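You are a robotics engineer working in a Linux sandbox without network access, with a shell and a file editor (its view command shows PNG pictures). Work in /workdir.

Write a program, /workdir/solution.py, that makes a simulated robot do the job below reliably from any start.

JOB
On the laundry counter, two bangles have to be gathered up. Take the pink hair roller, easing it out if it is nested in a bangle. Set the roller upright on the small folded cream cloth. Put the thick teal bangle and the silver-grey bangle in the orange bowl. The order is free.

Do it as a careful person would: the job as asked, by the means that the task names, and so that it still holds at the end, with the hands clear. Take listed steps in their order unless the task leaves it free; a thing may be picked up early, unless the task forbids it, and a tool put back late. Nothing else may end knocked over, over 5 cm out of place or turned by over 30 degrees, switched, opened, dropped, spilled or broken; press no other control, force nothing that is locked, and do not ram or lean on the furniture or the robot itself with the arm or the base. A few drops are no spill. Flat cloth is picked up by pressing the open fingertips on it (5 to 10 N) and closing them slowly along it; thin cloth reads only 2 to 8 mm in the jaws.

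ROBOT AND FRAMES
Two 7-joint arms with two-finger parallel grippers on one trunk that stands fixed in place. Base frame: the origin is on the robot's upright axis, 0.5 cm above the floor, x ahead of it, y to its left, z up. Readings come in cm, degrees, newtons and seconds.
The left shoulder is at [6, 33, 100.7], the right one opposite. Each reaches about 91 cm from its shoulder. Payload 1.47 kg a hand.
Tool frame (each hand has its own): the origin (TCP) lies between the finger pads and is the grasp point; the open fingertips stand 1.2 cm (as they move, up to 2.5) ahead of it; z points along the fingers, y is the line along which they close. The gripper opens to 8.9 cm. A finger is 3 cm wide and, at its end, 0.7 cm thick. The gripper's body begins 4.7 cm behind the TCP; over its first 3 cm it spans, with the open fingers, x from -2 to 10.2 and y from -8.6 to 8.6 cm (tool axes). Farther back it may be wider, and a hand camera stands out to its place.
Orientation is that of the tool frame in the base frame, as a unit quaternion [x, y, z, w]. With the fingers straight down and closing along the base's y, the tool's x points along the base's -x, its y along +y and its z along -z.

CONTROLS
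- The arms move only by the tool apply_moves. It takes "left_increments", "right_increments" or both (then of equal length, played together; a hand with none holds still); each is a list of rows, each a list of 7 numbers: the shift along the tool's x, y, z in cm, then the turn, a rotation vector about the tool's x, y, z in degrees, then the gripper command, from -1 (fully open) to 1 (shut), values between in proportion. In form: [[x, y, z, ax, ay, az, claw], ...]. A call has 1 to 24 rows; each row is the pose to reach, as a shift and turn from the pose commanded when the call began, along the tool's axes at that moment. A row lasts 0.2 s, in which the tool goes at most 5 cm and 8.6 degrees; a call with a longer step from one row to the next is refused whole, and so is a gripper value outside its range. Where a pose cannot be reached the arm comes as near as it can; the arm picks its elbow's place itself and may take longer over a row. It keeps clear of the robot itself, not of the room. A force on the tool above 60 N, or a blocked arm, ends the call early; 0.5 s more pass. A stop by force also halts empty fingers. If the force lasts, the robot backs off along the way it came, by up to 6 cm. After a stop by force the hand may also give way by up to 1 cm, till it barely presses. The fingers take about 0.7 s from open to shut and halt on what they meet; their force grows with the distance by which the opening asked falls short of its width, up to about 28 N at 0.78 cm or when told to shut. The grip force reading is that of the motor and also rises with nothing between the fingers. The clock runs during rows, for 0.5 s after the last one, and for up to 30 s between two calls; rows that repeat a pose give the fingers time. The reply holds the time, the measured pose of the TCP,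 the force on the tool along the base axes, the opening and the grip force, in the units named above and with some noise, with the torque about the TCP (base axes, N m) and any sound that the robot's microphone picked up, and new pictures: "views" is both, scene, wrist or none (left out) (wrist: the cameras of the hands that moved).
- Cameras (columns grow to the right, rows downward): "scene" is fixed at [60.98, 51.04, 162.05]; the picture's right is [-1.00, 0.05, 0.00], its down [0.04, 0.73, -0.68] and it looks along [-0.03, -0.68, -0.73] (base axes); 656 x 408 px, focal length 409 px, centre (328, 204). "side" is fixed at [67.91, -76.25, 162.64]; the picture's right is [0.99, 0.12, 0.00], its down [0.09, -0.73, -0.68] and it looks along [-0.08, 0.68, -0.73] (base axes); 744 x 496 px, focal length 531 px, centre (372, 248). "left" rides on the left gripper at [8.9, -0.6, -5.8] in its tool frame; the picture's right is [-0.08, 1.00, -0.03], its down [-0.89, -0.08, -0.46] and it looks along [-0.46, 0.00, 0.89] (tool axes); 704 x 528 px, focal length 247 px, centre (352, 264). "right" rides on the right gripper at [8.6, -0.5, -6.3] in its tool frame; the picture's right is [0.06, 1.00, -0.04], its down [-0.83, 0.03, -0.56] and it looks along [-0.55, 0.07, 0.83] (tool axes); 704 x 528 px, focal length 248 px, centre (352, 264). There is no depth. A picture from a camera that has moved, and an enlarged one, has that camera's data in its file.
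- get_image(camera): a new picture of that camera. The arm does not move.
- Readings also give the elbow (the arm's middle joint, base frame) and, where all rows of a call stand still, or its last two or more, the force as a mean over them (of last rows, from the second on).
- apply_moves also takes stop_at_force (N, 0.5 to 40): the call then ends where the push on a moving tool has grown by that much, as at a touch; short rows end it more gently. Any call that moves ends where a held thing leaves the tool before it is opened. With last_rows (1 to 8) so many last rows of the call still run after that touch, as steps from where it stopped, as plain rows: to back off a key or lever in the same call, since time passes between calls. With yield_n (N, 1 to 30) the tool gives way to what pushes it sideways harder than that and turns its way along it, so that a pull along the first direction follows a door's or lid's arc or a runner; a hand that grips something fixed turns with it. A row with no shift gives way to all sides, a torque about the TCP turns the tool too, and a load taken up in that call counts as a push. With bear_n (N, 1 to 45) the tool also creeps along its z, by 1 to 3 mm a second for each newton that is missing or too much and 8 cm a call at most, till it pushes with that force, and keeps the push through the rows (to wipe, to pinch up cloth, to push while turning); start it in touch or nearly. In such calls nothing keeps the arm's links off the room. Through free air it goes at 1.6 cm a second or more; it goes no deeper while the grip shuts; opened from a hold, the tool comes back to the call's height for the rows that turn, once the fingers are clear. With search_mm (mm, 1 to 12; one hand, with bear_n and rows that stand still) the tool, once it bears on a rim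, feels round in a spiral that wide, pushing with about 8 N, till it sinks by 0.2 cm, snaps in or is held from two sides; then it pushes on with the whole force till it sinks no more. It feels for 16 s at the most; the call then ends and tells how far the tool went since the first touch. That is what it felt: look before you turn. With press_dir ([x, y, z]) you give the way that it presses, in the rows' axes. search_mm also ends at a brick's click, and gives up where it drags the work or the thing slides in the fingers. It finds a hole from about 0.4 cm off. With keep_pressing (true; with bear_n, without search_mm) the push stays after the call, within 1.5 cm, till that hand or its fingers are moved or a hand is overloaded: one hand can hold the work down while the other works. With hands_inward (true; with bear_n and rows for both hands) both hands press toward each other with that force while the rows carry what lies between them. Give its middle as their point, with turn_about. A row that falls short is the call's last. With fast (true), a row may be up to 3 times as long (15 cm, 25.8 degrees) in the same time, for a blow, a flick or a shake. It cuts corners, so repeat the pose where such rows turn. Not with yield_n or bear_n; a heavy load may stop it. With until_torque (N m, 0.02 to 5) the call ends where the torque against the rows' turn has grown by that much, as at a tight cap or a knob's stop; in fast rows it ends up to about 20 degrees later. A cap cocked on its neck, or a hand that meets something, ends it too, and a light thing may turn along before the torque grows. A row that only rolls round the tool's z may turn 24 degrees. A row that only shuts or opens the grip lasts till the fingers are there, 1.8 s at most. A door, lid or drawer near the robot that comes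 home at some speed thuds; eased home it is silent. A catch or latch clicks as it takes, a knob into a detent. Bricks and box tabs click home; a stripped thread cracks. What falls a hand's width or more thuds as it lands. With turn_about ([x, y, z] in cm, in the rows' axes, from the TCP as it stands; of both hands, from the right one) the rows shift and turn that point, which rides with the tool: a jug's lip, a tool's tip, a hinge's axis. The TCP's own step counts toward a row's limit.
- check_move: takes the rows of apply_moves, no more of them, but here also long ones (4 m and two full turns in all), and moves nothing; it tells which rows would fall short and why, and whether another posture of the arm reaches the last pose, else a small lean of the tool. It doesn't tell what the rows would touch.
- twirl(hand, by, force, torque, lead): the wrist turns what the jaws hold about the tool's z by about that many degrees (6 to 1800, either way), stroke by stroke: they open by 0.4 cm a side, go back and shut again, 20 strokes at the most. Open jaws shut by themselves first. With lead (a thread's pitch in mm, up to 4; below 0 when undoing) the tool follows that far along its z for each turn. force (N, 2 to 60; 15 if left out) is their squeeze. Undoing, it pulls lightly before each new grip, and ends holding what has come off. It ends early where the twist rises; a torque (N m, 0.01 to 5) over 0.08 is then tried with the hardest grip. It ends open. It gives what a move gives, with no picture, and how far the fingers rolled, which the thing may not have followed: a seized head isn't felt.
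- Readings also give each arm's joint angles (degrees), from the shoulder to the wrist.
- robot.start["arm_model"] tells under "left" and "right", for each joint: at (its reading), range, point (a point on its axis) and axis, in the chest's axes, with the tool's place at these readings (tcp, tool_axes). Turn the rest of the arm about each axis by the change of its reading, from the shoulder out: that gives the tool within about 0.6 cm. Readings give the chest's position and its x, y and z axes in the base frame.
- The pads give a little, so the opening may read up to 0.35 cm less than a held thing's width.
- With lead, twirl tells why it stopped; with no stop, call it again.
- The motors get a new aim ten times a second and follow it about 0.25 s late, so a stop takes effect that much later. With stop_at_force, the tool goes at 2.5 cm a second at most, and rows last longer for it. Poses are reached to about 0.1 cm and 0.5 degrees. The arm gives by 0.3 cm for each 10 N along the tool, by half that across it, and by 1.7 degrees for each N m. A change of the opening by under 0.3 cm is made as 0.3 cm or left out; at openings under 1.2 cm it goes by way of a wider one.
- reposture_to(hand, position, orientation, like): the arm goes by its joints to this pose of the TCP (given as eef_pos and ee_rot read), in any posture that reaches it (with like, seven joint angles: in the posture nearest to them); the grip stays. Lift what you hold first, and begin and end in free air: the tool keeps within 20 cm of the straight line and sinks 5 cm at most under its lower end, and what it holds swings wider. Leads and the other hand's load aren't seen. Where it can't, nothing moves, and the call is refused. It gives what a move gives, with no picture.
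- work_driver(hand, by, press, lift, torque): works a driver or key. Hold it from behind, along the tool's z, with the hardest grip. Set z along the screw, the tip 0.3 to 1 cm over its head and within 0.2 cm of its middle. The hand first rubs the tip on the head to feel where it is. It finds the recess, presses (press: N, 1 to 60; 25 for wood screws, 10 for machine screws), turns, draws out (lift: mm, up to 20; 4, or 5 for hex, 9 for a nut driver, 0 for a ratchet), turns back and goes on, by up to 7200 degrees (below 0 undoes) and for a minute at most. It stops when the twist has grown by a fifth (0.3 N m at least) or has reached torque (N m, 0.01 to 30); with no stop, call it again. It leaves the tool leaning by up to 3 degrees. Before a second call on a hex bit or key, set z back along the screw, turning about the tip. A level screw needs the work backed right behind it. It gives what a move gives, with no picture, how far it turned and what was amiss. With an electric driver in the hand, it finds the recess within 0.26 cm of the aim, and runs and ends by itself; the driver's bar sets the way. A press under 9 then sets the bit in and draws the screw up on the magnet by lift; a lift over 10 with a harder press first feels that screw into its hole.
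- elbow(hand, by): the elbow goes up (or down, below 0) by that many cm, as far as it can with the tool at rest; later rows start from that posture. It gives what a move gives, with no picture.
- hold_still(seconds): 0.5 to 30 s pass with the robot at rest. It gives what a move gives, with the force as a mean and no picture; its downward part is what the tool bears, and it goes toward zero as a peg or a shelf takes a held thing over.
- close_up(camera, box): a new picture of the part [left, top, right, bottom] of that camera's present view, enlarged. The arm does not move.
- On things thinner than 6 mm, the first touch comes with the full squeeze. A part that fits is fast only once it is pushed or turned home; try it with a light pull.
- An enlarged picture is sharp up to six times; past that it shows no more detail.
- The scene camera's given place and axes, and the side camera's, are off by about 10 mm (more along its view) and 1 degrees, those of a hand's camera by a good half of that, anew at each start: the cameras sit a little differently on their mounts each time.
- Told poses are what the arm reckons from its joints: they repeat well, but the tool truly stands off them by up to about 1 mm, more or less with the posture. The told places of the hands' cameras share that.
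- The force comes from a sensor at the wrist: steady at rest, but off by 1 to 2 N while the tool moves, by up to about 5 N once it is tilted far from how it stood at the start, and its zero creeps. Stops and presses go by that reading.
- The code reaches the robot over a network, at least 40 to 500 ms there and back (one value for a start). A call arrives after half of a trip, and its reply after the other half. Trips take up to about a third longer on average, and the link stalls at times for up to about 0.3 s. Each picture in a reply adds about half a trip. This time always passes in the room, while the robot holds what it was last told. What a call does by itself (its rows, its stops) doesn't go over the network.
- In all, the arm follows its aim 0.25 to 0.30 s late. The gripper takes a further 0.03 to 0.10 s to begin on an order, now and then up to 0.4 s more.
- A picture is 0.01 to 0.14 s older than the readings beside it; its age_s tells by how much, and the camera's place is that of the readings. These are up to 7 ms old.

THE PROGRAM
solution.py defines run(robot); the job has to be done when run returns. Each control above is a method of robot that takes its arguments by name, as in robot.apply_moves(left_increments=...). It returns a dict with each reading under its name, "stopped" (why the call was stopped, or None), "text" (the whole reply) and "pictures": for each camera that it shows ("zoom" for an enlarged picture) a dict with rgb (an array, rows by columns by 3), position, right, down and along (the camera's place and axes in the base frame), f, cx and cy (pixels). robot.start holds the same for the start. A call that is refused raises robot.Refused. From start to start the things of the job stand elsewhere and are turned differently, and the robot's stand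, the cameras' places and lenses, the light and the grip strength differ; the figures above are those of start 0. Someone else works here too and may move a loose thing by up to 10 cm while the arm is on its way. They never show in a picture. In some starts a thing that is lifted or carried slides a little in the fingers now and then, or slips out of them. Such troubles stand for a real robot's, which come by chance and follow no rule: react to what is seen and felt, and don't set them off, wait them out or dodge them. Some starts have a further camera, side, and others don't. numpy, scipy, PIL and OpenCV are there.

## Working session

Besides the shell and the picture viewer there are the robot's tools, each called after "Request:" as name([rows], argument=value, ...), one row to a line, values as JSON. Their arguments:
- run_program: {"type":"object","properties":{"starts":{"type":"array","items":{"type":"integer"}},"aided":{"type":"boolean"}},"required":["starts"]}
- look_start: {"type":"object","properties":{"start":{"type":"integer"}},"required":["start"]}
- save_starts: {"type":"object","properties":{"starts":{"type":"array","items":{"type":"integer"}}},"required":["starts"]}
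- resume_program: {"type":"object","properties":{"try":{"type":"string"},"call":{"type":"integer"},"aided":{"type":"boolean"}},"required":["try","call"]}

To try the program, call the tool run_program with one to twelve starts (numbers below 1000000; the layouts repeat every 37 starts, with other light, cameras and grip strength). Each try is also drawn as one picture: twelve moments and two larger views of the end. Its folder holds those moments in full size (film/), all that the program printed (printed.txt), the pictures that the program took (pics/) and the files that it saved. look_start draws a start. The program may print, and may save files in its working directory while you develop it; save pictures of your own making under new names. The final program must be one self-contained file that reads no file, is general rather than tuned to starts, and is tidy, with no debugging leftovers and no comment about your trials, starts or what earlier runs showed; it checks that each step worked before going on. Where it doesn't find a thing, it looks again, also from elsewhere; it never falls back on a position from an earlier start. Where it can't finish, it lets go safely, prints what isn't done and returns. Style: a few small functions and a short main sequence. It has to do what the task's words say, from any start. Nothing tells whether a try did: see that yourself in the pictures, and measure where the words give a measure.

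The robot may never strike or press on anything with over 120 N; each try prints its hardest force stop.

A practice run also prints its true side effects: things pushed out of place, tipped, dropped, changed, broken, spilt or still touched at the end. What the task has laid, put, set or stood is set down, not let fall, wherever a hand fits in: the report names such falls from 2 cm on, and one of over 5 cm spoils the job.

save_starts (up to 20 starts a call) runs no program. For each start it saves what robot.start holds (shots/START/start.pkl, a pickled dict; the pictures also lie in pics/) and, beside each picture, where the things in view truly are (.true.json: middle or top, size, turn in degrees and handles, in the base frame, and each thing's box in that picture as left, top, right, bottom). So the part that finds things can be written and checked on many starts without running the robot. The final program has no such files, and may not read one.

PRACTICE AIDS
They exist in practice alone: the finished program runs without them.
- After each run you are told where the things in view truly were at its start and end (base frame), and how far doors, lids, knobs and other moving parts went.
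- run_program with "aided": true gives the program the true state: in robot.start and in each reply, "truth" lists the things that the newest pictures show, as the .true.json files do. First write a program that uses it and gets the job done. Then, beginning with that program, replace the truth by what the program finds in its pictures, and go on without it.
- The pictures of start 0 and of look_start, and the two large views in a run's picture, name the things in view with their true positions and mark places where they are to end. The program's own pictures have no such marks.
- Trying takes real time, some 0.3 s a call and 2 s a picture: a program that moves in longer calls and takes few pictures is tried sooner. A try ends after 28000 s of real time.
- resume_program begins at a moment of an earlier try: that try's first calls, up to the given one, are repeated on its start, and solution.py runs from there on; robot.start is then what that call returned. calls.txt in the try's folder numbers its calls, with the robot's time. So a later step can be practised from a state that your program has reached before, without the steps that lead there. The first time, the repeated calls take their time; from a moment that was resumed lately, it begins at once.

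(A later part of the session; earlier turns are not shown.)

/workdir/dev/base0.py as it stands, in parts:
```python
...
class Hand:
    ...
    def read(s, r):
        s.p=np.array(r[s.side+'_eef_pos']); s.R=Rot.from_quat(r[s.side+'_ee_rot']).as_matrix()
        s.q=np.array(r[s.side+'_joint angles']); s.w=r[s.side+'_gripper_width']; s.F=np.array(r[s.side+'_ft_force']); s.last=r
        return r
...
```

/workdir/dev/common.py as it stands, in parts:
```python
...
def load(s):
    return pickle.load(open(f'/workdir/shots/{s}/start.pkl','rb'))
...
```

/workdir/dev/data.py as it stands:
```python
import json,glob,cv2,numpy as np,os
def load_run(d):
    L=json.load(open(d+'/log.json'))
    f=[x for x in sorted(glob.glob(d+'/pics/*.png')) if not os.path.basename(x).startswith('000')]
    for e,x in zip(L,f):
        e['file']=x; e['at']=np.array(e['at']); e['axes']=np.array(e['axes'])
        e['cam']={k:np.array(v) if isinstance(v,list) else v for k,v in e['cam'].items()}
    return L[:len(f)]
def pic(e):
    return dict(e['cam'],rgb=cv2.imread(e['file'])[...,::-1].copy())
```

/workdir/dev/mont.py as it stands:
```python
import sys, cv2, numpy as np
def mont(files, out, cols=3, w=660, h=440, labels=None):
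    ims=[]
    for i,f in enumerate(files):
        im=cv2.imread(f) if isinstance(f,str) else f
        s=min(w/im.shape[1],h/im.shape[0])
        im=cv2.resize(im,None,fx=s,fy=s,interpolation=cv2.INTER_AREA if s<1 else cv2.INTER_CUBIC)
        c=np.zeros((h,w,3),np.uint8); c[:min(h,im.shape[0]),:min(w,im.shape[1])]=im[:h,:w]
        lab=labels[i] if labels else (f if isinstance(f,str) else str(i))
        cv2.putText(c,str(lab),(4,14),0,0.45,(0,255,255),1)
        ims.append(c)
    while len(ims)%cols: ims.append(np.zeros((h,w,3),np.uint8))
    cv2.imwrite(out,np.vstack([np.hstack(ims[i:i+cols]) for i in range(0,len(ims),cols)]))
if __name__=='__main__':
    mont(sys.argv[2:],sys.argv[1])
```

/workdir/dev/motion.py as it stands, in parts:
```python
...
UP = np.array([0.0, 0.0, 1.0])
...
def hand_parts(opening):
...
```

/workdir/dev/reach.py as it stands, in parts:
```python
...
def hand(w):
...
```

```bash
cd /workdir/dev; cat > calib2.py <<'P'
from motion import *
import pickle
np.set_printoptions(precision=2,suppress=True,linewidth=200)
M=pickle.load(open('matches.pkl','rb'))
def fit(m,sel,focal=False,weight=False,gates=(12,4,1.5)):
    I,J,A,B,S=[m[k][sel] for k in 'IJABS']; Rs,Ps=m['Rs'],m['Ps']
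    W=1/np.sqrt(1+(S/5)**2)*1.2 if weight else 1
    def res(v):
        R=Rs@Rotation.from_rotvec(v[:3],degrees=True).as_matrix(); P=Ps+Rs@v[3:6]
        k=np.array([1+v[6]/100,1+v[6]/100,1]) if focal else 1
        a=np.einsum('nij,nj->ni',R[I],A*k); b=np.einsum('nij,nj->ni',R[J],B*k); t=P[J]-P[I]
        la=np.einsum('nij,ni->nj',R[I],np.cross(t,b)); lb=np.einsum('nij,ni->nj',R[J],np.cross(t,a))
        return W*m['f']*(la*A*k).sum(1)/np.sqrt((la[:,:2]**2+lb[:,:2]**2).sum(1))
    v=np.zeros(7 if focal else 6)
    for gate in gates:
        ok=np.abs(res(v))<gate
        o=least_squares(lambda v:np.r_[res(v)[ok],v*.1],v,loss='cauchy',f_scale=gate/5); v=o.x
    r=res(v)[ok]; sd=np.sqrt(np.diag(np.linalg.inv(o.jac.T@o.jac)))*1.48*np.median(abs(r))
    return v,ok.sum(),len(ok),sd
if __name__=='__main__':
  out={};D=[];D2=[];Fo=[]
  for k,m in M.items():
    sv=m['J']<5
    v,n,N,sd=fit(m,sv); vw,*_=fit(m,sv,weight=True); va,na,Na,sda=fit(m,sv|True,weight=True); vf,*_=fit(m,sv|True,True,True)
    out[k]=(vw,va); Fo.append(vf[6])
    if Na>N: D.append(v-va); D2.append(vw-va)
    print(k[0][8:],k[1][0],vw,n,N,'sd',sd[3:],'all-',(va-vw),'f',vf[6].round(2))
  print(np.std(D,0),np.std(D2,0),np.mean(Fo),np.std(Fo))
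  pickle.dump(out,open('calib.pkl','wb'))
P
time python3 calib2.py
```

```text
006_start1 l [-0.37  0.59  0.79 -0.54 -0.3  -1.02] 170 525 sd [0.03 0.11 0.05] all- [-0.02  0.01 -0.01 -0.02 -0.04  0.01] f 0.04
006_start1 r [ 0.03  0.43 -0.27  0.36  0.08  0.96] 101 530 sd [0.03 0.12 0.09] all- [-0.05 -0.06  0.01  0.09 -0.03 -0.01] f 0.6
006_start16 l [ 0.01 -0.06 -0.81  0.02  0.31 -0.83] 356 1041 sd [0.02 0.06 0.06] all- [ 0.06 -0.01 -0.    0.01  0.06  0.02] f -0.2
006_start16 r [ 0.68 -0.26 -0.16 -0.25  0.8  -0.98] 229 653 sd [0.02 0.06 0.06] all- [0. 0. 0. 0. 0. 0.] f 0.2
006_start18 l [-0.75  0.12 -0.41 -0.07 -0.09 -0.01] 295 909 sd [0.06 0.05 0.08] all- [ 0.07 -0.15 -0.    0.28 -0.14  0.17] f -0.19
006_start18 r [-0.9   0.27 -0.06  0.11 -0.61  0.65] 353 1051 sd [0.01 0.03 0.04] all- [0. 0. 0. 0. 0. 0.] f -0.08
006_start2 l [-0.45 -0.18  0.5  -0.17 -0.05 -0.29] 209 792 sd [0.01 0.04 0.06] all- [ 0.01 -0.    0.02  0.   -0.   -0.  ] f -0.4
006_start2 r [ 0.1  -0.02  0.26 -0.31  0.3   0.07] 155 516 sd [0.02 0.1  0.15] all- [ 0.06 -0.02 -0.    0.    0.01  0.04] f -0.1
006_start34 l [ 0.23 -0.01 -0.39  0.67 -0.09 -0.18] 200 519 sd [0.05 0.05 0.05] all- [0. 0. 0. 0. 0. 0.] f -0.36
006_start34 r [ 0.54  0.04  0.21 -0.14  0.31  0.48] 141 541 sd [0.01 0.05 0.05] all- [-0.32 -0.07  0.    0.09 -0.42  0.14] f -0.11
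006_start37 l [-0.34 -0.18 -0.2  -0.62  0.02  1.  ] 247 985 sd [0.01 0.04 0.1 ] all- [0. 0. 0. 0. 0. 0.] f -1.18
006_start37 r [-0.43 -0.03  0.43 -0.22  0.71 -0.34] 199 662 sd [0.01 0.02 0.02] all- [ 0.01 -0.06  0.01  0.15 -0.05  0.17] f 0.04
006_start4 l [-0.55 -0.44 -0.7  -0.68 -0.42  0.01] 173 790 sd [0.08 0.05 0.09] all- [ 0.03  0.03  0.   -0.05 -0.02  0.02] f -0.56
006_start4 r [-0.    0.28 -0.15  0.26 -0.59  1.03] 175 713 sd [0.02 0.04 0.04] all- [ 0.13 -0.03  0.03  0.11  0.26 -0.11] f -0.84
006_start5 l [ 0.31 -0.19 -0.85 -0.43  0.27  0.43] 255 954 sd [0.08 0.08 0.1 ] all- [-0.21 -0.01  0.01  0.05 -0.31 -0.04] f -0.19
006_start5 r [ 0.42 -0.41 -0.15  0.03  0.07  0.42] 255 786 sd [0.03 0.13 0.09] all- [ 0.12  0.02  0.01 -0.03  0.18 -0.07] f 0.0
006_start6 l [-0.71 -0.07  0.08  0.03  0.25 -0.63] 272 951 sd [0.01 0.04 0.07] all- [0. 0. 0. 0. 0. 0.] f 0.21
006_start6 r [-0.81 -0.07 -0.51 -0.31  0.04  0.26] 187 534 sd [0.04 0.1  0.06] all- [-0.06 -0.02 -0.    0.03 -0.07 -0.06] f -0.3
006_start7 l [-0.64 -0.63  0.28  0.12 -0.13  0.55] 183 697 sd [0.02 0.05 0.1 ] all- [ 0.   -0.02 -0.02  0.03  0.01 -0.02] f -1.02
006_start7 r [-0.13 -0.04 -0.4  -0.16 -0.47 -0.46] 175 763 sd [0.03 0.08 0.04] all- [ 0.2   0.03 -0.04  0.01  0.12 -0.06] f -0.14
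006_start8 l [ 0.07 -0.43  0.26  0.11 -0.11  1.52] 257 923 sd [0.04 0.11 0.09] all- [ 0.16  0.04 -0.04 -0.13  0.18  0.04] f -1.31
006_start8 r [-0.35 -0.62 -0.06  0.17 -0.62  1.29] 137 504 sd [0.04 0.09 0.19] all- [-0.01 -0.08 -0.01  0.06 -0.12  0.31] f -1.63
006_start9 l [-0.42 -0.18  0.37  0.03  0.31 -0.1 ] 269 1057 sd [0.04 0.05 0.06] all- [-0.11 -0.04  0.02  0.07 -0.18  0.1 ] f 0.09
006_start9 r [ 0.28 -0.09  0.66  0.22  0.04  0.43] 184 670 sd [0.03 0.04 0.09] all- [-0.05 -0.05  0.01  0.06 -0.14  0.4 ] f 0.27
007_start1013 l [-0.47 -0.41  0.08  0.4   0.54 -1.12] 217 768 sd [0.02 0.06 0.04] all- [ 0.14 -0.05  0.02  0.05  0.17  0.01] f -0.45
007_start1013 r [-0.16 -0.59 -0.08  0.02 -0.7  -0.4 ] 171 781 sd [0.05 0.11 0.05] all- [-0.   -0.05 -0.12  0.05 -0.2   0.1 ] f 0.34
007_start1018 l [ 0.36 -0.54  0.08 -0.03  0.17  0.37] 472 1076 sd [0.01 0.05 0.04] all- [0. 0. 0. 0. 0. 0.] f -0.56
007_start1018 r [ 0.54  0.35  0.48 -0.08  0.18  0.38] 302 904 sd [0.02 0.06 0.09] all- [-0.15  0.13  0.04 -0.26 -0.19  0.03] f -0.05
007_start1022 l [ 0.35 -0.34 -0.   -0.31 -0.65 -0.52] 254 714 sd [0.02 0.07 0.04] all- [-0.03  0.    0.   -0.    0.   -0.02] f -0.43
007_start1022 r [0.16 0.01 0.35 0.04 0.31 0.04] 253 804 sd [0.02 0.13 0.06] all- [0. 0. 0. 0. 0. 0.] f -1.06
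007_start1023 l [-0.18  0.34 -0.6  -0.32 -0.41  0.71] 129 526 sd [0.07 0.16 0.13] all- [ 0.05  0.07  0.07 -0.2  -0.07  0.22] f -0.1
007_start1023 r [-0.32  0.06  0.04 -0.28  0.04 -0.11] 611 1330 sd [0.01 0.03 0.03] all- [0. 0. 0. 0. 0. 0.] f 0.06
007_start1024 l [ 0.32 -0.74 -0.11 -0.05  0.42  1.63] 272 903 sd [0.03 0.04 0.08] all- [ 0.02  0.   -0.   -0.    0.01 -0.02] f -2.06
007_start1024 r [ 0.46  0.06 -0.09  0.63 -0.02  0.86] 225 683 sd [0.03 0.02 0.04] all- [-0.07 -0.02  0.01  0.03 -0.08  0.04] f 0.05
007_start1025 l [ 0.51  0.16 -0.17 -0.05  0.03  0.7 ] 301 785 sd [0.03 0.06 0.03] all- [-0.07 -0.01  0.    0.03 -0.1   0.03] f -0.33
007_start1025 r [-0.17 -0.65  0.04 -0.11  0.06  0.62] 136 364 sd [0.09 0.14 0.07] all- [ 0.03 -0.03 -0.01  0.06  0.07 -0.04] f -0.22
007_start1027 l [-0.25  0.39  0.27 -0.07 -0.09  0.16] 180 629 sd [0.04 0.06 0.03] all- [ 0.14  0.   -0.04 -0.06  0.25 -0.27] f 0.21
007_start1027 r [ 0.29  0.41 -0.1   0.12 -0.24  1.4 ] 806 1509 sd [0.02 0.07 0.06] all- [0. 0. 0. 0. 0. 0.] f -1.01
007_start1029 l [ 0.8   0.65  0.06 -0.   -0.15 -0.76] 343 1018 sd [0.03 0.07 0.05] all- [-0.    0.    0.    0.    0.   -0.01] f 1.24
007_start1029 r [-0.34  1.03  0.16  0.16 -0.22  0.49] 207 687 sd [0.01 0.04 0.03] all- [-0.18  0.   -0.04  0.04 -0.3  -0.02] f -0.59
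007_start1030 l [-0.38 -0.02 -0.12 -0.22  0.41 -1.59] 292 924 sd [0.01 0.03 0.05] all- [0. 0. 0. 0. 0. 0.] f -0.52
007_start1030 r [ 0.52 -0.16  0.07  0.39 -0.26 -0.1 ] 216 523 sd [0.06 0.11 0.08] all- [ 0.04 -0.01 -0.02  0.03  0.06 -0.01] f -0.34
007_start1031 l [ 0.3   0.02  0.48 -0.09 -0.04  0.69] 205 798 sd [0.04 0.06 0.08] all- [-0.08  0.03 -0.   -0.04 -0.1   0.32] f -1.04
007_start1031 r [ 0.41 -0.19  0.36 -0.26  0.3  -0.27] 351 1009 sd [0.03 0.05 0.11] all- [-0.04 -0.    0.02 -0.    0.01 -0.02] f -0.14
007_start1034 l [ 0.14 -0.09 -0.13 -0.25 -0.19  0.71] 795 1225 sd [0.02 0.04 0.07] all- [0. 0. 0. 0. 0. 0.] f 0.19
007_start1034 r [ 0.03  0.73  0.26  0.34 -0.06 -1.23] 230 831 sd [0.05 0.11 0.08] all- [-0.23  0.02 -0.06 -0.06 -0.19  0.17] f 0.18
007_start53 l [ 0.29  0.53 -0.27  0.06 -0.25 -0.55] 261 722 sd [0.04 0.14 0.05] all- [-0.03  0.01 -0.   -0.01 -0.05  0.01] f -0.69
007_start53 r [ 0.26  0.09  0.04 -0.2   0.03 -0.48] 299 823 sd [0.01 0.06 0.03] all- [0. 0. 0. 0. 0. 0.] f 0.24
[0.12 0.06 0.03 0.11 0.18 0.11] [0.11 0.05 0.03 0.09 0.15 0.13] -0.29729154967925203 0.5777922767949785
real	0m27.648s
user	0m27.440s
sys	0m0.375s
```

```bash
cd /workdir/dev; cat > stats.py <<'P'
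from data import *
from motion import *
import pickle
C=pickle.load(open('calib.pkl','rb'))
def cam(e,d):
    p=e['cam']; v=C[(d,e['side'])][1]; R=np.c_[p['right'],p['down'],p['along']]
    return R@Rotation.from_rotvec(v[:3],degrees=True).as_matrix(),p['position']+R@v[3:6],p['f']
def proj(c,P):
    q=(np.asarray(P)-c[1])@c[0]; return q[...,:2]/np.maximum(q[...,2:],.01)*c[2]+[351.5,263.5]
if __name__=='__main__':
  from mont import mont
  import sys
  for name,tags,r in(('roller',('roller',),6),('silver',('silver',),6),('cloth',('cloth',),13)):
    ims=[];ls=[]
    for d in sorted(glob.glob('../runs/00[67]*')):
        L=load_run(d)
        def off(e):
            if name not in e['truth']: return 1e9
            u=proj(cam(e,d),e['truth'][name]['centre']); return np.linalg.norm((u-[352,200])*[.6,1])
        for es in([e for e in L if e['tag']=='survey'],[e for e in L if e['tag'] in tags]):
            if not es: continue
            e=min(es,key=off); c=cam(e,d); P=np.array(e['truth'][name]['centre']); u=proj(c,P); k=c[2]/((P-c[1])@c[0][:,2])*r
            M=np.array([[k/80,0,u[0]-k],[0,k/80,u[1]-k]])
            ims.append(cv2.warpAffine(cv2.imread(e['file']),M,(160,160),flags=cv2.WARP_INVERSE_MAP|cv2.INTER_CUBIC)); ls.append(d[17:])
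    mont(ims,f'm_{name}.jpg',12,160,160,ls)
P
python3 stats.py; python3 -c "
import cv2,numpy as np
cv2.imwrite('m1.jpg',np.vstack([cv2.imread('m_roller.jpg'),cv2.imread('m_silver.jpg')]))"
```

```text
(no output)
```

View /workdir/dev/m1.jpg

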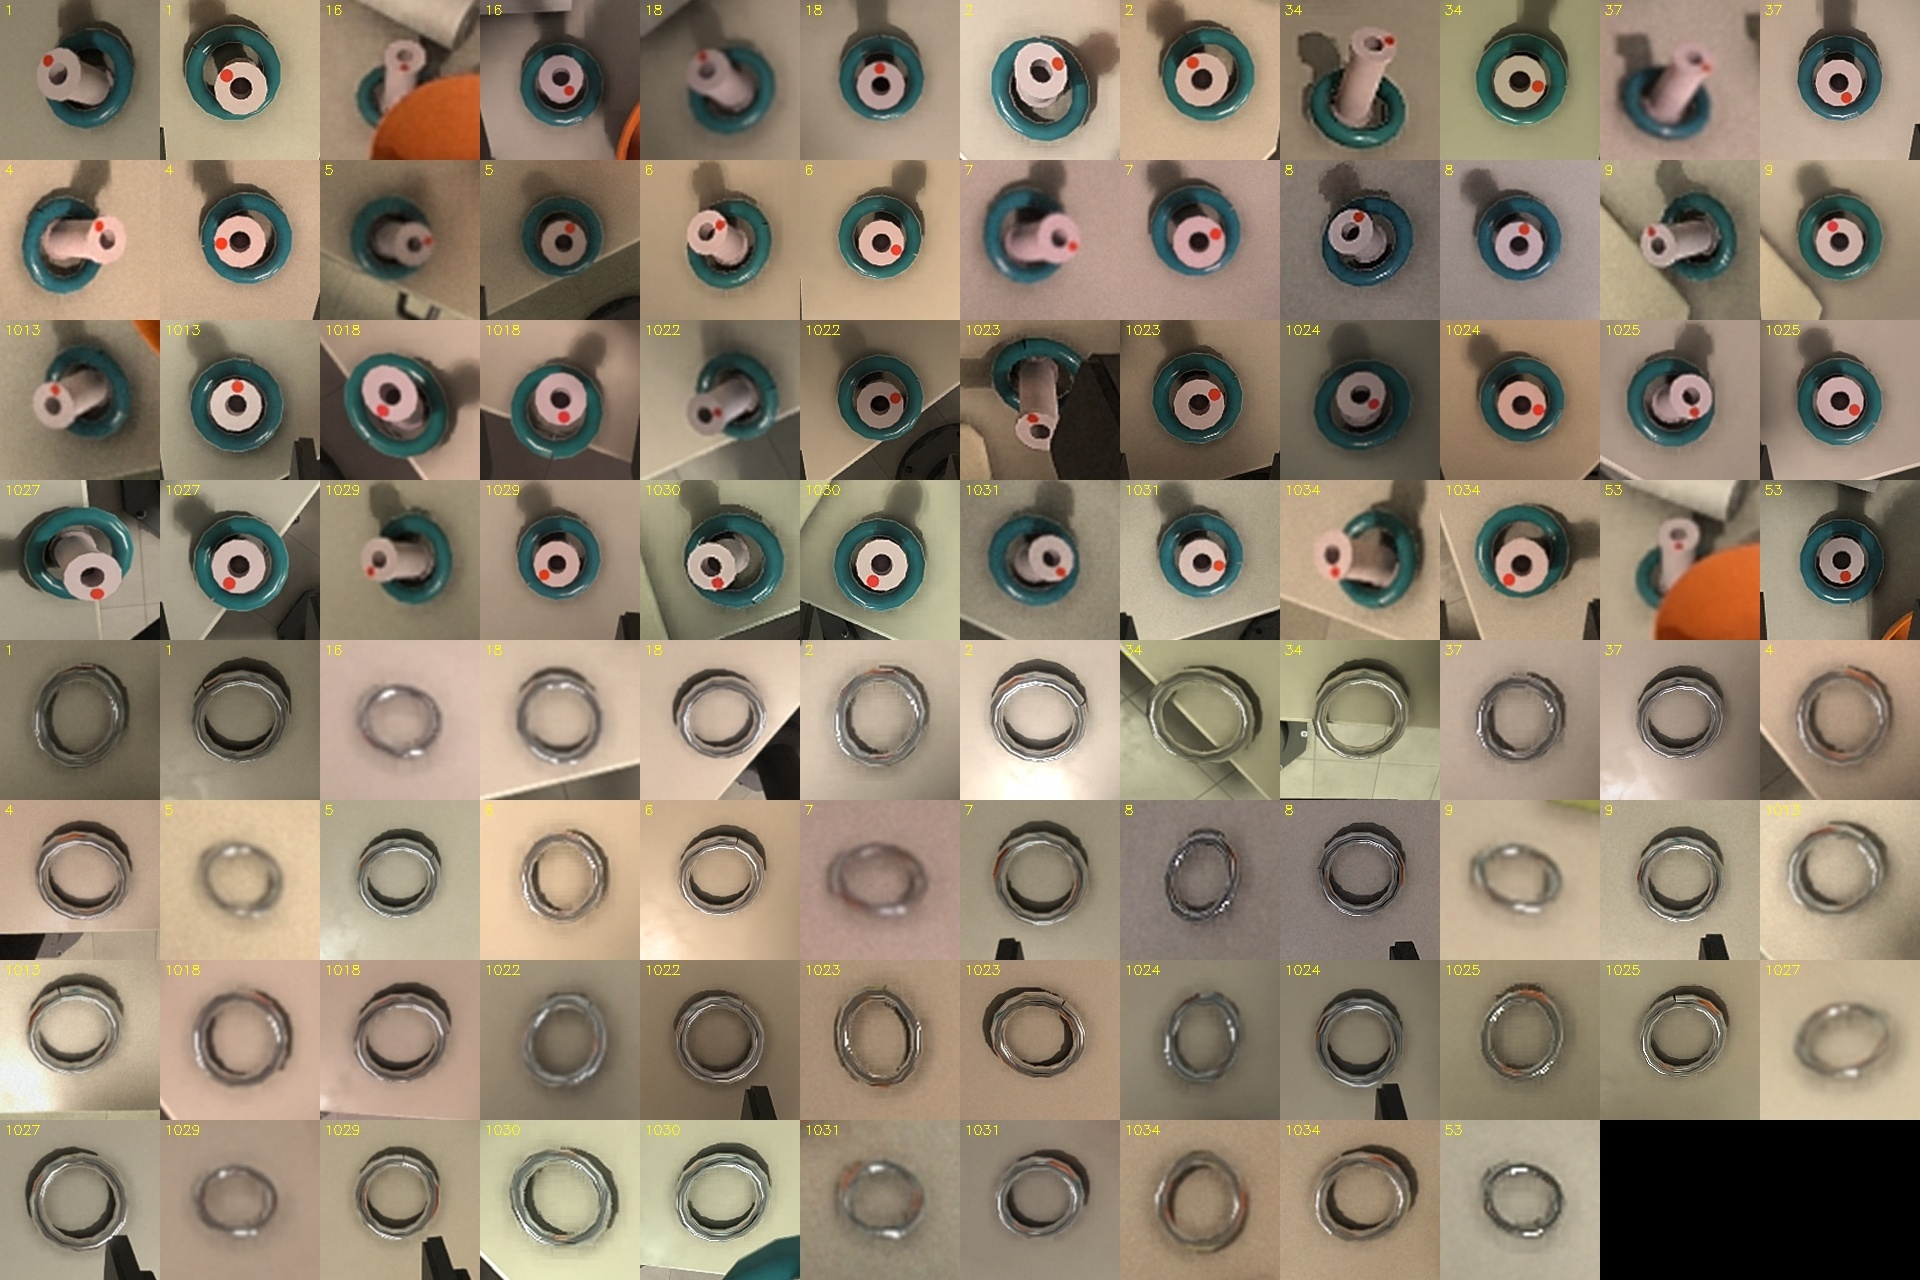

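```bash
cd /workdir/dev; cat > ortho0.py <<'P'
from stats import *
from mont import mont
import sys
def free(e,c):
    m=np.ones((528,704),np.uint8)
    for part in hand_parts(e['opening'])[:7]:
        P=e['at']+part@e['axes'].T; P=P[(P-c[1])@c[0][:,2]>.5]
        cv2.fillConvexPoly(m,cv2.convexHull(proj(c,P).round().astype(np.int32)),0)
    return cv2.erode(m,np.ones((15,15),np.uint8))
def feat(e):
    g=np.log(cv2.imread(e['file'])[...,::-1].astype(np.float32)+8)
    f=np.dstack([g.mean(2),g[...,0]-g[...,1],g[...,2]-g[...,1]])
    return f-np.median(f[f[...,0]>np.median(f[...,0])],0)
if __name__=='__main__':
  ims=[]
  for d in sys.argv[1:]:
    d='../runs/'+d;L=load_run(d); z=L[9]['truth']['bowl']['foot_top_z'][0]
    X,Y=np.meshgrid(np.arange(105,30,-.25),np.arange(85,-85,-.25),indexing='ij'); P=np.dstack([X,Y,X*0+z+.8])
    S=0;W=1e-9
    for e in L[:10]:
        c=cam(e,d); u=proj(c,P).astype(np.float32); f=feat(e)
        w=cv2.remap(free(e,c),u,None,cv2.INTER_NEAREST)*(50/np.linalg.norm(P-c[1],axis=2))**4
        o=cv2.remap(f,u,None,cv2.INTER_LINEAR,borderMode=cv2.BORDER_REPLICATE)
        o=np.dstack([o,np.hypot(*np.gradient(o[...,0]))])
        S=S+o*w[...,None];W=W+w
    F=S/W[...,None]
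    ims+=[(np.dstack([F[...,2]*500,-(F[...,1]+F[...,2])*250,F[...,1]*500])+128).clip(0,255).astype(np.uint8),cv2.cvtColor((F[...,0]*200+128).clip(0,255).astype(np.uint8),8),cv2.cvtColor((F[...,3]*1500).clip(0,255).astype(np.uint8),8)]
  mont(ims,'m1.jpg',3,640,283)
P
python3 ortho0.py 006_start16 006_start18 006_start34 006_start37 007_start1027
```

```text
(no output)
```

View /workdir/dev/m1.jpg

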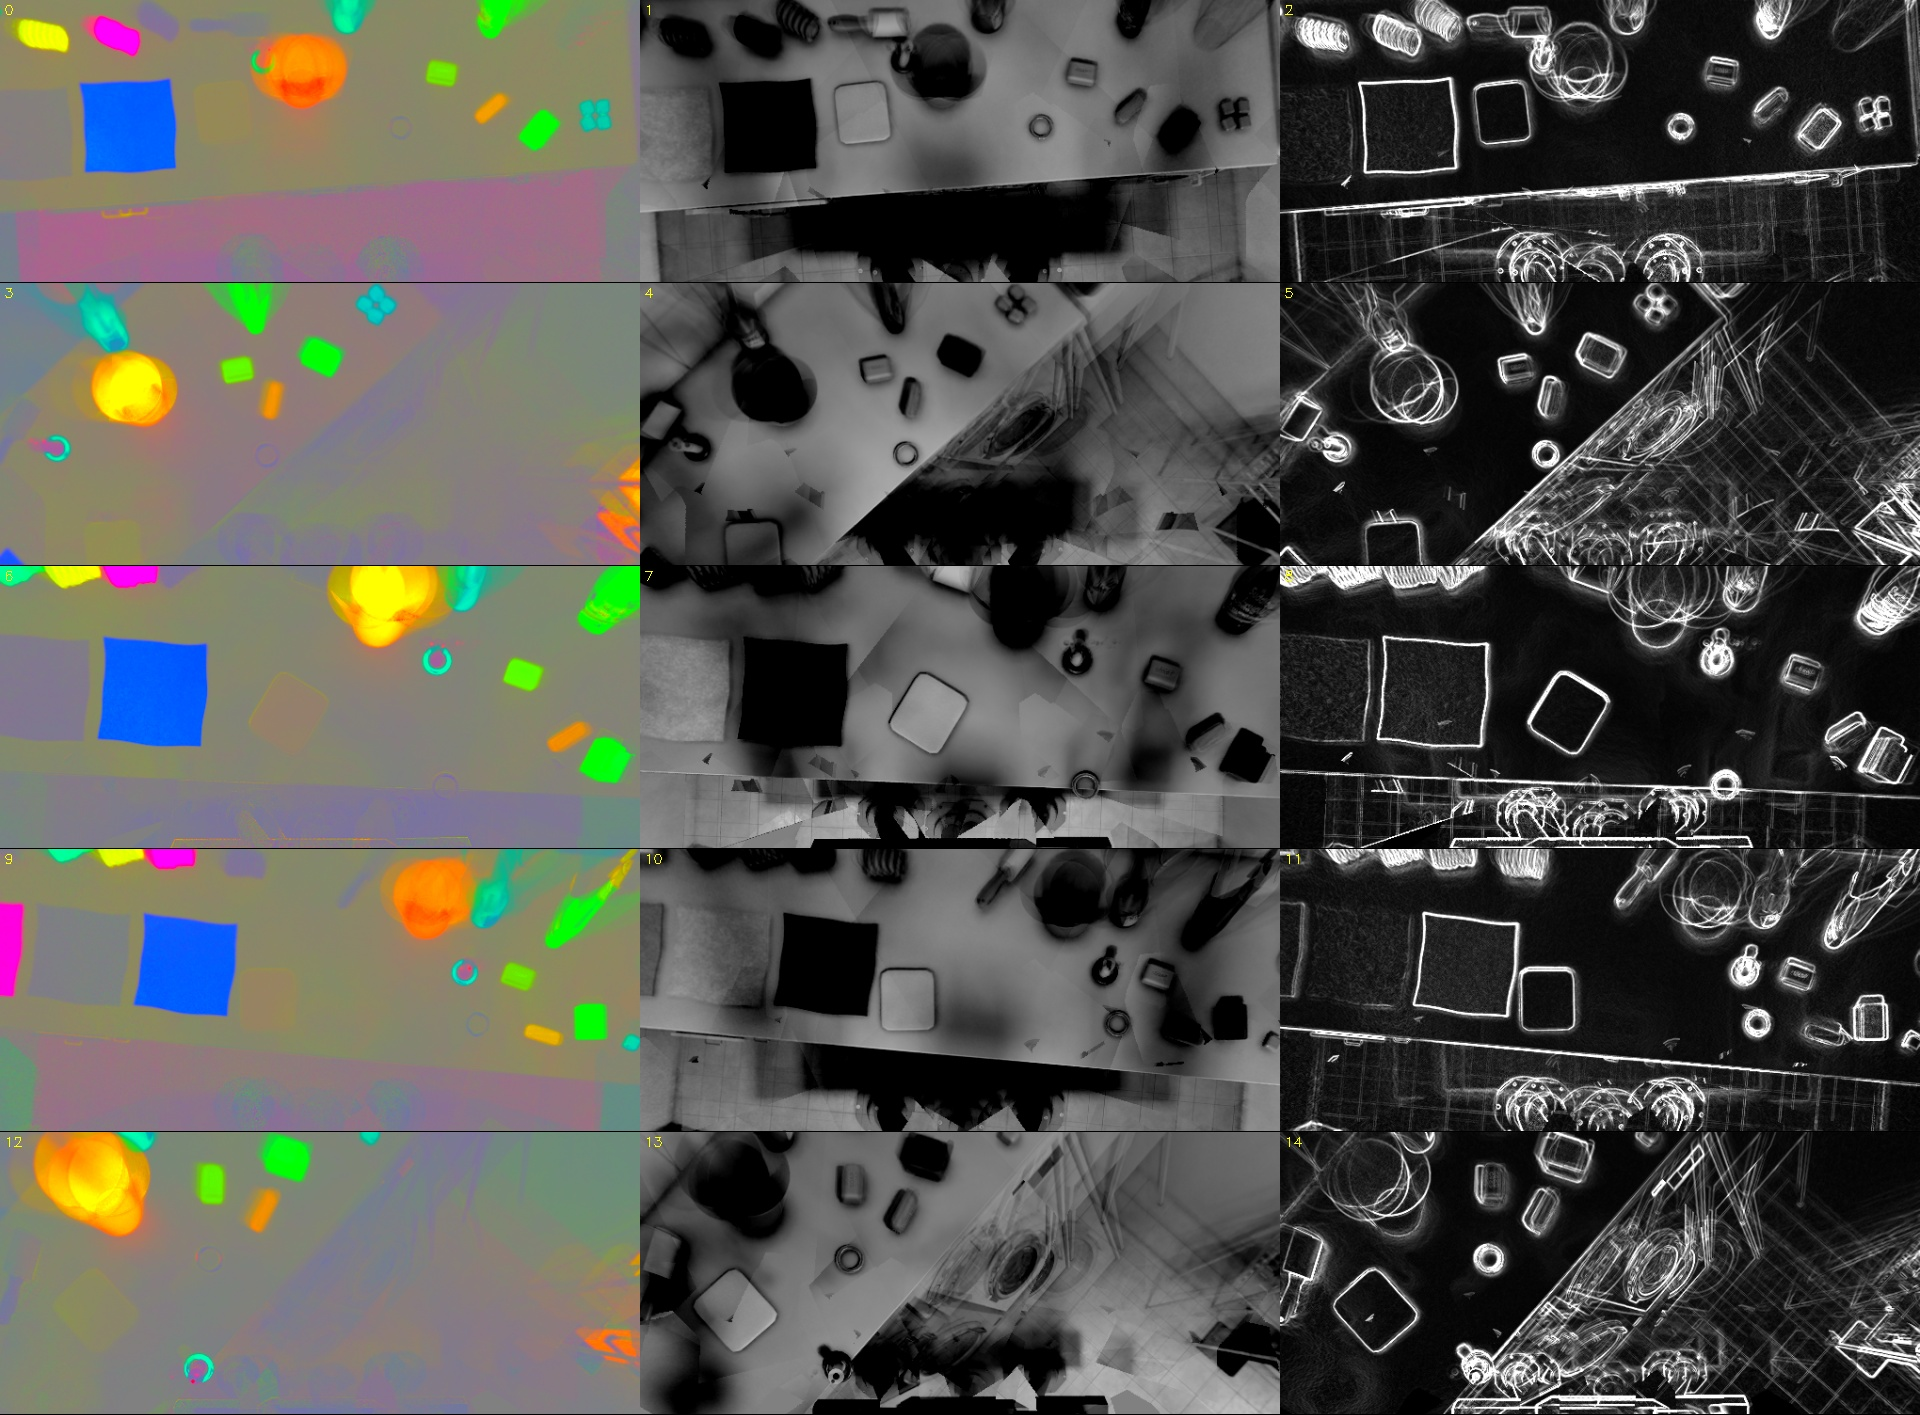

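```bash
cd /workdir/dev
cat > vision.py <<'P'


class View:
    """A picture from a hand's camera, as brightness and colour relative to the room's pale surfaces."""

    def __init__(self, hand, picture):
        self.hand, self.rgb, self.focal = hand, np.asarray(picture["rgb"], np.uint8), picture["f"]
        self.centre = np.array([picture["cx"], picture["cy"]]) - 0.5
        self.told = np.array(picture["position"]), np.c_[picture["right"], picture["down"], picture["along"]]
        red, green, blue = np.log(self.rgb.astype(np.float32) + 8).transpose(2, 0, 1)
        self.light = (red + green + blue) / 3
        pale = (self.light > np.median(self.light)) & (red - blue < 0.9)
        self.red, self.blue = (tint - np.median(np.append(tint[pale], 0)) for tint in (red - green, blue - green))
        self.fingers = [hand.at + part @ hand.axes.T for part in hand_parts(hand.opening)[:6]]

    def pose(self, mount=None):
        mount = self.hand.mount if mount is None else mount
        at, axes = self.told
        return at + axes @ mount[3:], axes @ Rotation.from_rotvec(mount[:3], degrees=True).as_matrix()

    def pixels(self, points):
        at, axes = self.pose()
        local = (points - at) @ axes
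        return (local[..., :2] / np.maximum(local[..., 2:], 0.1) * self.focal + self.centre).astype(np.float32)

    def rays(self, pixels):
        return np.c_[(pixels - self.centre) / self.focal, np.ones(len(pixels))]

    def sample(self, points, *images):
        pixels = self.pixels(points)
        return [cv2.remap(image.astype(np.float32), pixels, None, cv2.INTER_LINEAR) for image in images]

    def clear(self):
        """Where the picture is not hidden by the fingers."""
        mask = np.ones(self.light.shape, np.uint8)
        for part in self.fingers:
            cv2.fillConvexPoly(mask, cv2.convexHull(self.pixels(part).astype(np.int32)), 0)
        return cv2.erode(mask, np.ones((15, 15)), borderValue=0)

    def orange(self):
        return (self.red > 0.3) & (self.blue < -0.35)


def calibrate(views):
    """The turn and shift of a camera on its mount that make matched spots of its views meet."""
    sift = cv2.SIFT_create(contrastThreshold=0.008, enable_precise_upscale=True)
    spots, pairs = [], []
    for view in views:
        keys, looks = sift.detectAndCompute(cv2.cvtColor(view.rgb, cv2.COLOR_RGB2GRAY), view.clear())
        spots.append((view, view.rays(cv2.KeyPoint_convert(keys)), np.sqrt(looks / looks.sum(1, keepdims=True))))
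    for (one, rays_1, looks_1), (two, rays_2, looks_2) in itertools.combinations(spots, 2):
        same = [a for a, b in cv2.BFMatcher().knnMatch(looks_1, looks_2, k=2) if a.distance < 0.8 * b.distance]
        pairs.append((one, two, rays_1[[m.queryIdx for m in same]], rays_2[[m.trainIdx for m in same]]))

    def misses(mount):
        result = []
        for one, two, rays_1, rays_2 in pairs:
            (at_1, axes_1), (at_2, axes_2) = one.pose(mount), two.pose(mount)
            lines_1 = np.cross(at_2 - at_1, rays_2 @ axes_2.T) @ axes_1
            lines_2 = np.cross(at_2 - at_1, rays_1 @ axes_1.T) @ axes_2
            result.append(one.focal * (lines_1 * rays_1).sum(1) / np.linalg.norm(np.c_[lines_1[:, :2], lines_2[:, :2]], axis=1))
        return np.concatenate(result)

    mount = np.zeros(6)
    for gate in (12, 4, 1.5):
        near = np.abs(misses(mount)) < gate
        mount = least_squares(lambda m: np.r_[misses(m)[near], 0.3 * m], mount, loss="cauchy", f_scale=gate / 5).x
    return mount


def level_grid(low, high, step, z):
    x, y = np.meshgrid(np.arange(low[0], high[0], step), np.arange(low[1], high[1], step), indexing="ij")
    return np.dstack([x, y, np.full_like(x, z)])


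def votes(views, masks, grid, heights):
    """For each height over the grid, the share of the views in which that point lies on their mask."""
    images = [(mask & (view.clear() > 0), view.clear()) for view, mask in zip(views, masks)]
    counts = np.array([np.sum([view.sample(grid + height * UP, *pair) for view, pair in zip(views, images)], axis=0)
                       for height in heights])
    return counts[:, 0] / np.maximum(counts[:, 1], 3)


def bowl_outline(view, inside):
    """Rays along the outline of the orange patch that covers most of the given points."""
    _, patches = cv2.connectedComponents(ndimage.binary_opening(view.orange(), iterations=2).astype(np.uint8))
    hits = cv2.remap(patches.astype(np.float32), view.pixels(inside), None, cv2.INTER_NEAREST).astype(int)
    if not hits.any():
        return np.empty((0, 6))
    patch = ndimage.binary_fill_holes(patches == np.bincount(hits[hits > 0]).argmax())
    border = cv2.morphologyEx(patch.astype(np.uint8), cv2.MORPH_GRADIENT, cv2.getStructuringElement(cv2.MORPH_CROSS, (3, 3)))
    at, axes = view.pose()
    rays = view.rays(np.argwhere(border & view.clear())[:, ::-1]) @ axes.T
    return np.c_[np.tile(at, (len(rays), 1)), rays]


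def fit_bowl(views, guess, free):
    """Fits the first few of (x, y, foot height, scale) to the bowl's outlines; also gives the share that fits."""
    inside = level_grid(guess[:2] - 6, guess[:2] + 6, 1, guess[2] + 5)
    rays = np.vstack([bowl_outline(view, inside) for view in views])
    up = np.linspace(0, 1, 25)[:, None]

    def misses(values):
        x, y, z, scale = *values, *guess[free:]
        along = (z + up * BOWL_HEIGHT * scale - rays[:, 2]) / rays[:, 5]
        aside = np.hypot(rays[:, 0] + along * rays[:, 3] - x, rays[:, 1] + along * rays[:, 4] - y)
        return (aside - scale * (BOWL_FOOT + up * (BOWL_RIM - BOWL_FOOT))).min(0)

    if len(rays) < 100:
        return guess, 0
    values = guess[:free]
    for slack in (2, 0.5, 0.12):
        values = least_squares(misses, values, loss="cauchy", f_scale=slack).x
    return np.r_[values, guess[free:]], np.mean(np.abs(misses(values)) < 0.4)


def find_bowl(views):
    grid, heights = level_grid(*WORK_AREA, 2, 0), np.arange(76, 112, 2)
    share = ndimage.uniform_filter(votes(views, [view.orange() for view in views], grid, heights) ** 2, 5)
    level, *cell = np.unravel_index(share.argmax(), share.shape)
    return fit_bowl(views, np.r_[grid[tuple(cell)][:2], heights[level] - 5, 1], 4)


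BOWL_FOOT, BOWL_RIM, BOWL_HEIGHT = 6.0, 8.0, 9.05
WORK_AREA = (14, -92), (112, 92)
P
cat > off.py <<'P'
"""offline helpers"""
import glob,pickle,os,sys,time
from data import *
exec(open('/workdir/dev/motion.py').read()+open('/workdir/dev/vision.py').read())
from multiprocessing import Pool
np.set_printoptions(precision=2,suppress=True,linewidth=200,legacy='1.25')
cv2.setNumThreads(1)
RUNS=sorted(glob.glob('/workdir/runs/00[67]*'))
MOUNT=pickle.load(open('/workdir/dev/mount.pkl','rb')) if os.path.exists('/workdir/dev/mount.pkl') else {}
def view(d,e):
    return View(Thing(at=e['at'],axes=e['axes'],opening=e['opening'],side=e['side'],mount=MOUNT.get((d,e['side']),np.zeros(6))),pic(e))
def pmap(f,a):
    with Pool(2) as P: return P.map(f,a)
def scale(T): return (T['bowl']['size'][0]/16+T['cloth']['size'][0]/14.2+T['cloth']['size'][1]/16.2)/3
P
cat > ev_bowl.py <<'P'
from off import *
def cal(d):
    L=load_run(d); return {(d,s):calibrate([view(d,e) for e in L[:10] if e['side']==s]) for s in('left','right')}
if not MOUNT:
    for m in pmap(cal,RUNS): MOUNT.update(m)
    pickle.dump(MOUNT,open('mount.pkl','wb'))
def job(d):
    L=load_run(d); T=L[9]['truth']; t0=time.time(); b,q=find_bowl([view(d,e) for e in L[:10]]); t=np.r_[T['bowl']['centre'][:2],T['bowl']['foot_top_z'][0],scale(T)]
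    o=f"{d[14:]} {(b-t)*[1,1,1,100]} {q:.2f} {time.time()-t0:.1f}s"
    for e in L:
        if e['tag']=='bowl':
            c,q=fit_bowl([view(d,e)],b+[5,-5,0,0],2); o+=f" | {c[:2]-e['truth']['bowl']['centre'][:2]} {q:.2f}"
    return o,(b-t)*[1,1,1,100]
R=pmap(job,RUNS)
for o,_ in R: print(o)
E=np.array([r[1] for r in R]); print(E.mean(0),E.std(0))
P
time python3 ev_bowl.py
```

```text
006_start1 [-0.2   0.2   0.37 -2.89] 0.72 1.0s | [0.11 0.02] 0.63 | [0.16 0.12] 0.58
006_start16 [ 0.17 -0.01  0.11 -2.97] 0.71 0.9s
006_start18 [ 0.07  0.19  0.02 -1.89] 0.89 0.9s | [ 0.21 -0.04] 0.64 | [ 0.2  -0.07] 0.64
006_start2 [-0.09  0.22  1.05 -4.34] 0.53 1.3s | [0.6  0.26] 0.75 | [ 7.06 -3.52] 0.18
006_start34 [ 0.07 -0.07  0.3  -1.28] 0.93 0.9s | [-0.16 -0.03] 0.68 | [-0.14 -0.04] 0.62
006_start37 [-0.09  0.21  0.15 -3.03] 0.68 1.0s | [-0.11  0.5 ] 0.46 | [ 0.04 -0.15] 0.43
006_start4 [ 0.16 -0.06  0.29 -2.12] 0.76 1.0s | [ 0.17 -0.23] 0.74 | [0.26 0.07] 0.49
006_start5 [-0.08  0.07  0.47 -3.6 ] 0.78 0.9s | [0.23 0.39] 0.74 | [ 4.28 -7.58] 0.11
006_start6 [ 0.11 -0.02  0.14 -2.14] 0.92 0.8s | [ 0.14 -0.2 ] 0.52 | [ 0.17 -0.2 ] 0.51
006_start7 [-0.07  0.11  0.19 -2.49] 0.89 0.9s | [ 0.28 -0.08] 0.74 | [0.1  0.31] 0.58
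006_start8 [ 0.01  0.04  0.18 -2.46] 0.86 1.0s | [ 0.23 -0.52] 0.73 | [ 0.28 -0.45] 0.55
006_start9 [ 0.15  0.05  0.52 -4.73] 0.50 1.1s | [0.12 0.38] 0.54 | [ 8.84 -5.54] 0.20
007_start1013 [ 0.17  0.31  0.19 -1.57] 0.92 1.0s | [0.44 0.33] 0.74 | [ 9.19 -7.03] 0.11
007_start1018 [ 0.01 -0.07  0.22 -2.46] 0.79 0.9s | [-0.24 -0.07] 0.67 | [-0.12 -0.13] 0.67
007_start1022 [ 0.11  0.02  0.2  -4.45] 0.47 1.1s | [-0.08 -0.17] 0.48 | [-0.04 -0.09] 0.35
007_start1023 [ 0.01 -0.13  0.11 -1.44] 0.89 0.9s | [ 0.16 -0.27] 0.71 | [ 0.21 -0.19] 0.53
007_start1024 [-0.17 -0.04  0.3  -2.69] 0.61 1.0s | [-0.14  0.02] 0.50 | [ 5.13 -8.26] 0.15
007_start1025 [ 0.11 -0.07  0.27 -2.39] 0.71 1.0s | [ 0.15 -0.1 ] 0.73 | [ 0.13 -0.28] 0.58
007_start1027 [ 0.02  0.09 -0.2  -1.89] 0.74 0.9s | [0.01 0.04] 0.63 | [ 0.07 -0.07] 0.52
007_start1029 [ 0.16  0.23 -0.09 -1.46] 0.90 0.9s | [-0.15  0.25] 0.69 | [ 7.96 -0.27] 0.15
007_start1030 [ 0.08 -0.03  0.13 -1.66] 0.90 0.8s | [ 0.05 -0.15] 0.72 | [ 0.   -0.14] 0.65
007_start1031 [-0.13  0.07  0.45 -3.5 ] 0.61 1.0s | [0.12 0.02] 0.61 | [0.09 0.06] 0.53
007_start1034 [ 0.12 -0.16  0.11 -2.43] 0.72 0.9s | [ 2.22 -8.7 ] 0.10 | [-0.07 -0.19] 0.56
007_start53 [-0.02 -0.01  0.29 -2.06] 0.77 0.8s
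[ 0.03  0.05  0.24 -2.58] [0.11 0.12 0.23 0.94]
real	1m12.906s
user	2m12.918s
sys	0m6.195s
```

```bash
cd /workdir/dev; cat > t.py <<'P'
from off import *
from mont import mont
ims=[];ls=[]
for r in('006_start2','006_start9','007_start1022'):
    d='/workdir/runs/'+r;L=load_run(d);T=L[9]['truth'];s=scale(T);c=np.r_[T['bowl']['centre'][:2],T['bowl']['foot_top_z'][0]]
    es=[e for e in L if e['tag']=='bowl'][-1:]+L[:10]; n=0
    for e in es:
        v=view(d,e);u=v.pixels(c+4.5*UP);at,A=v.pose();k=v.focal/((c+4.5*UP-at)@A[:,2])*13
        if not(20<u[0]<690 and 20<u[1]<400) or n==5: continue
        n+=1;M=np.array([[k/180,0,u[0]-k],[0,k/180,u[1]-k]]);W=lambda im,f=cv2.INTER_CUBIC:cv2.warpAffine(im,M,(360,360),flags=cv2.WARP_INVERSE_MAP|f)
        im=W(v.rgb[...,::-1].copy());m=W(v.orange().astype(np.uint8),0)
        cv2.drawContours(im,cv2.findContours(m,1,1)[0],-1,(0,255,0),1)
        a=np.linspace(0,6.283,40)
        for R,h in((6,0),(8,9.05)):
            for p in v.pixels(c+s*np.c_[R*np.cos(a),R*np.sin(a),h+0*a]): cv2.circle(im,tuple(((p-M[:,2])/M[0,0]).round().astype(int)),1,(255,0,0),-1)
        ims.append(im);ls.append(f"{r} {np.percentile(v.red[v.orange()],[5,50])} {np.percentile(v.blue[v.orange()],[50,95])}")
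mont(ims,'m1.jpg',5,360,360,ls)
P
python3 t.py
```

```text
(no output)
```

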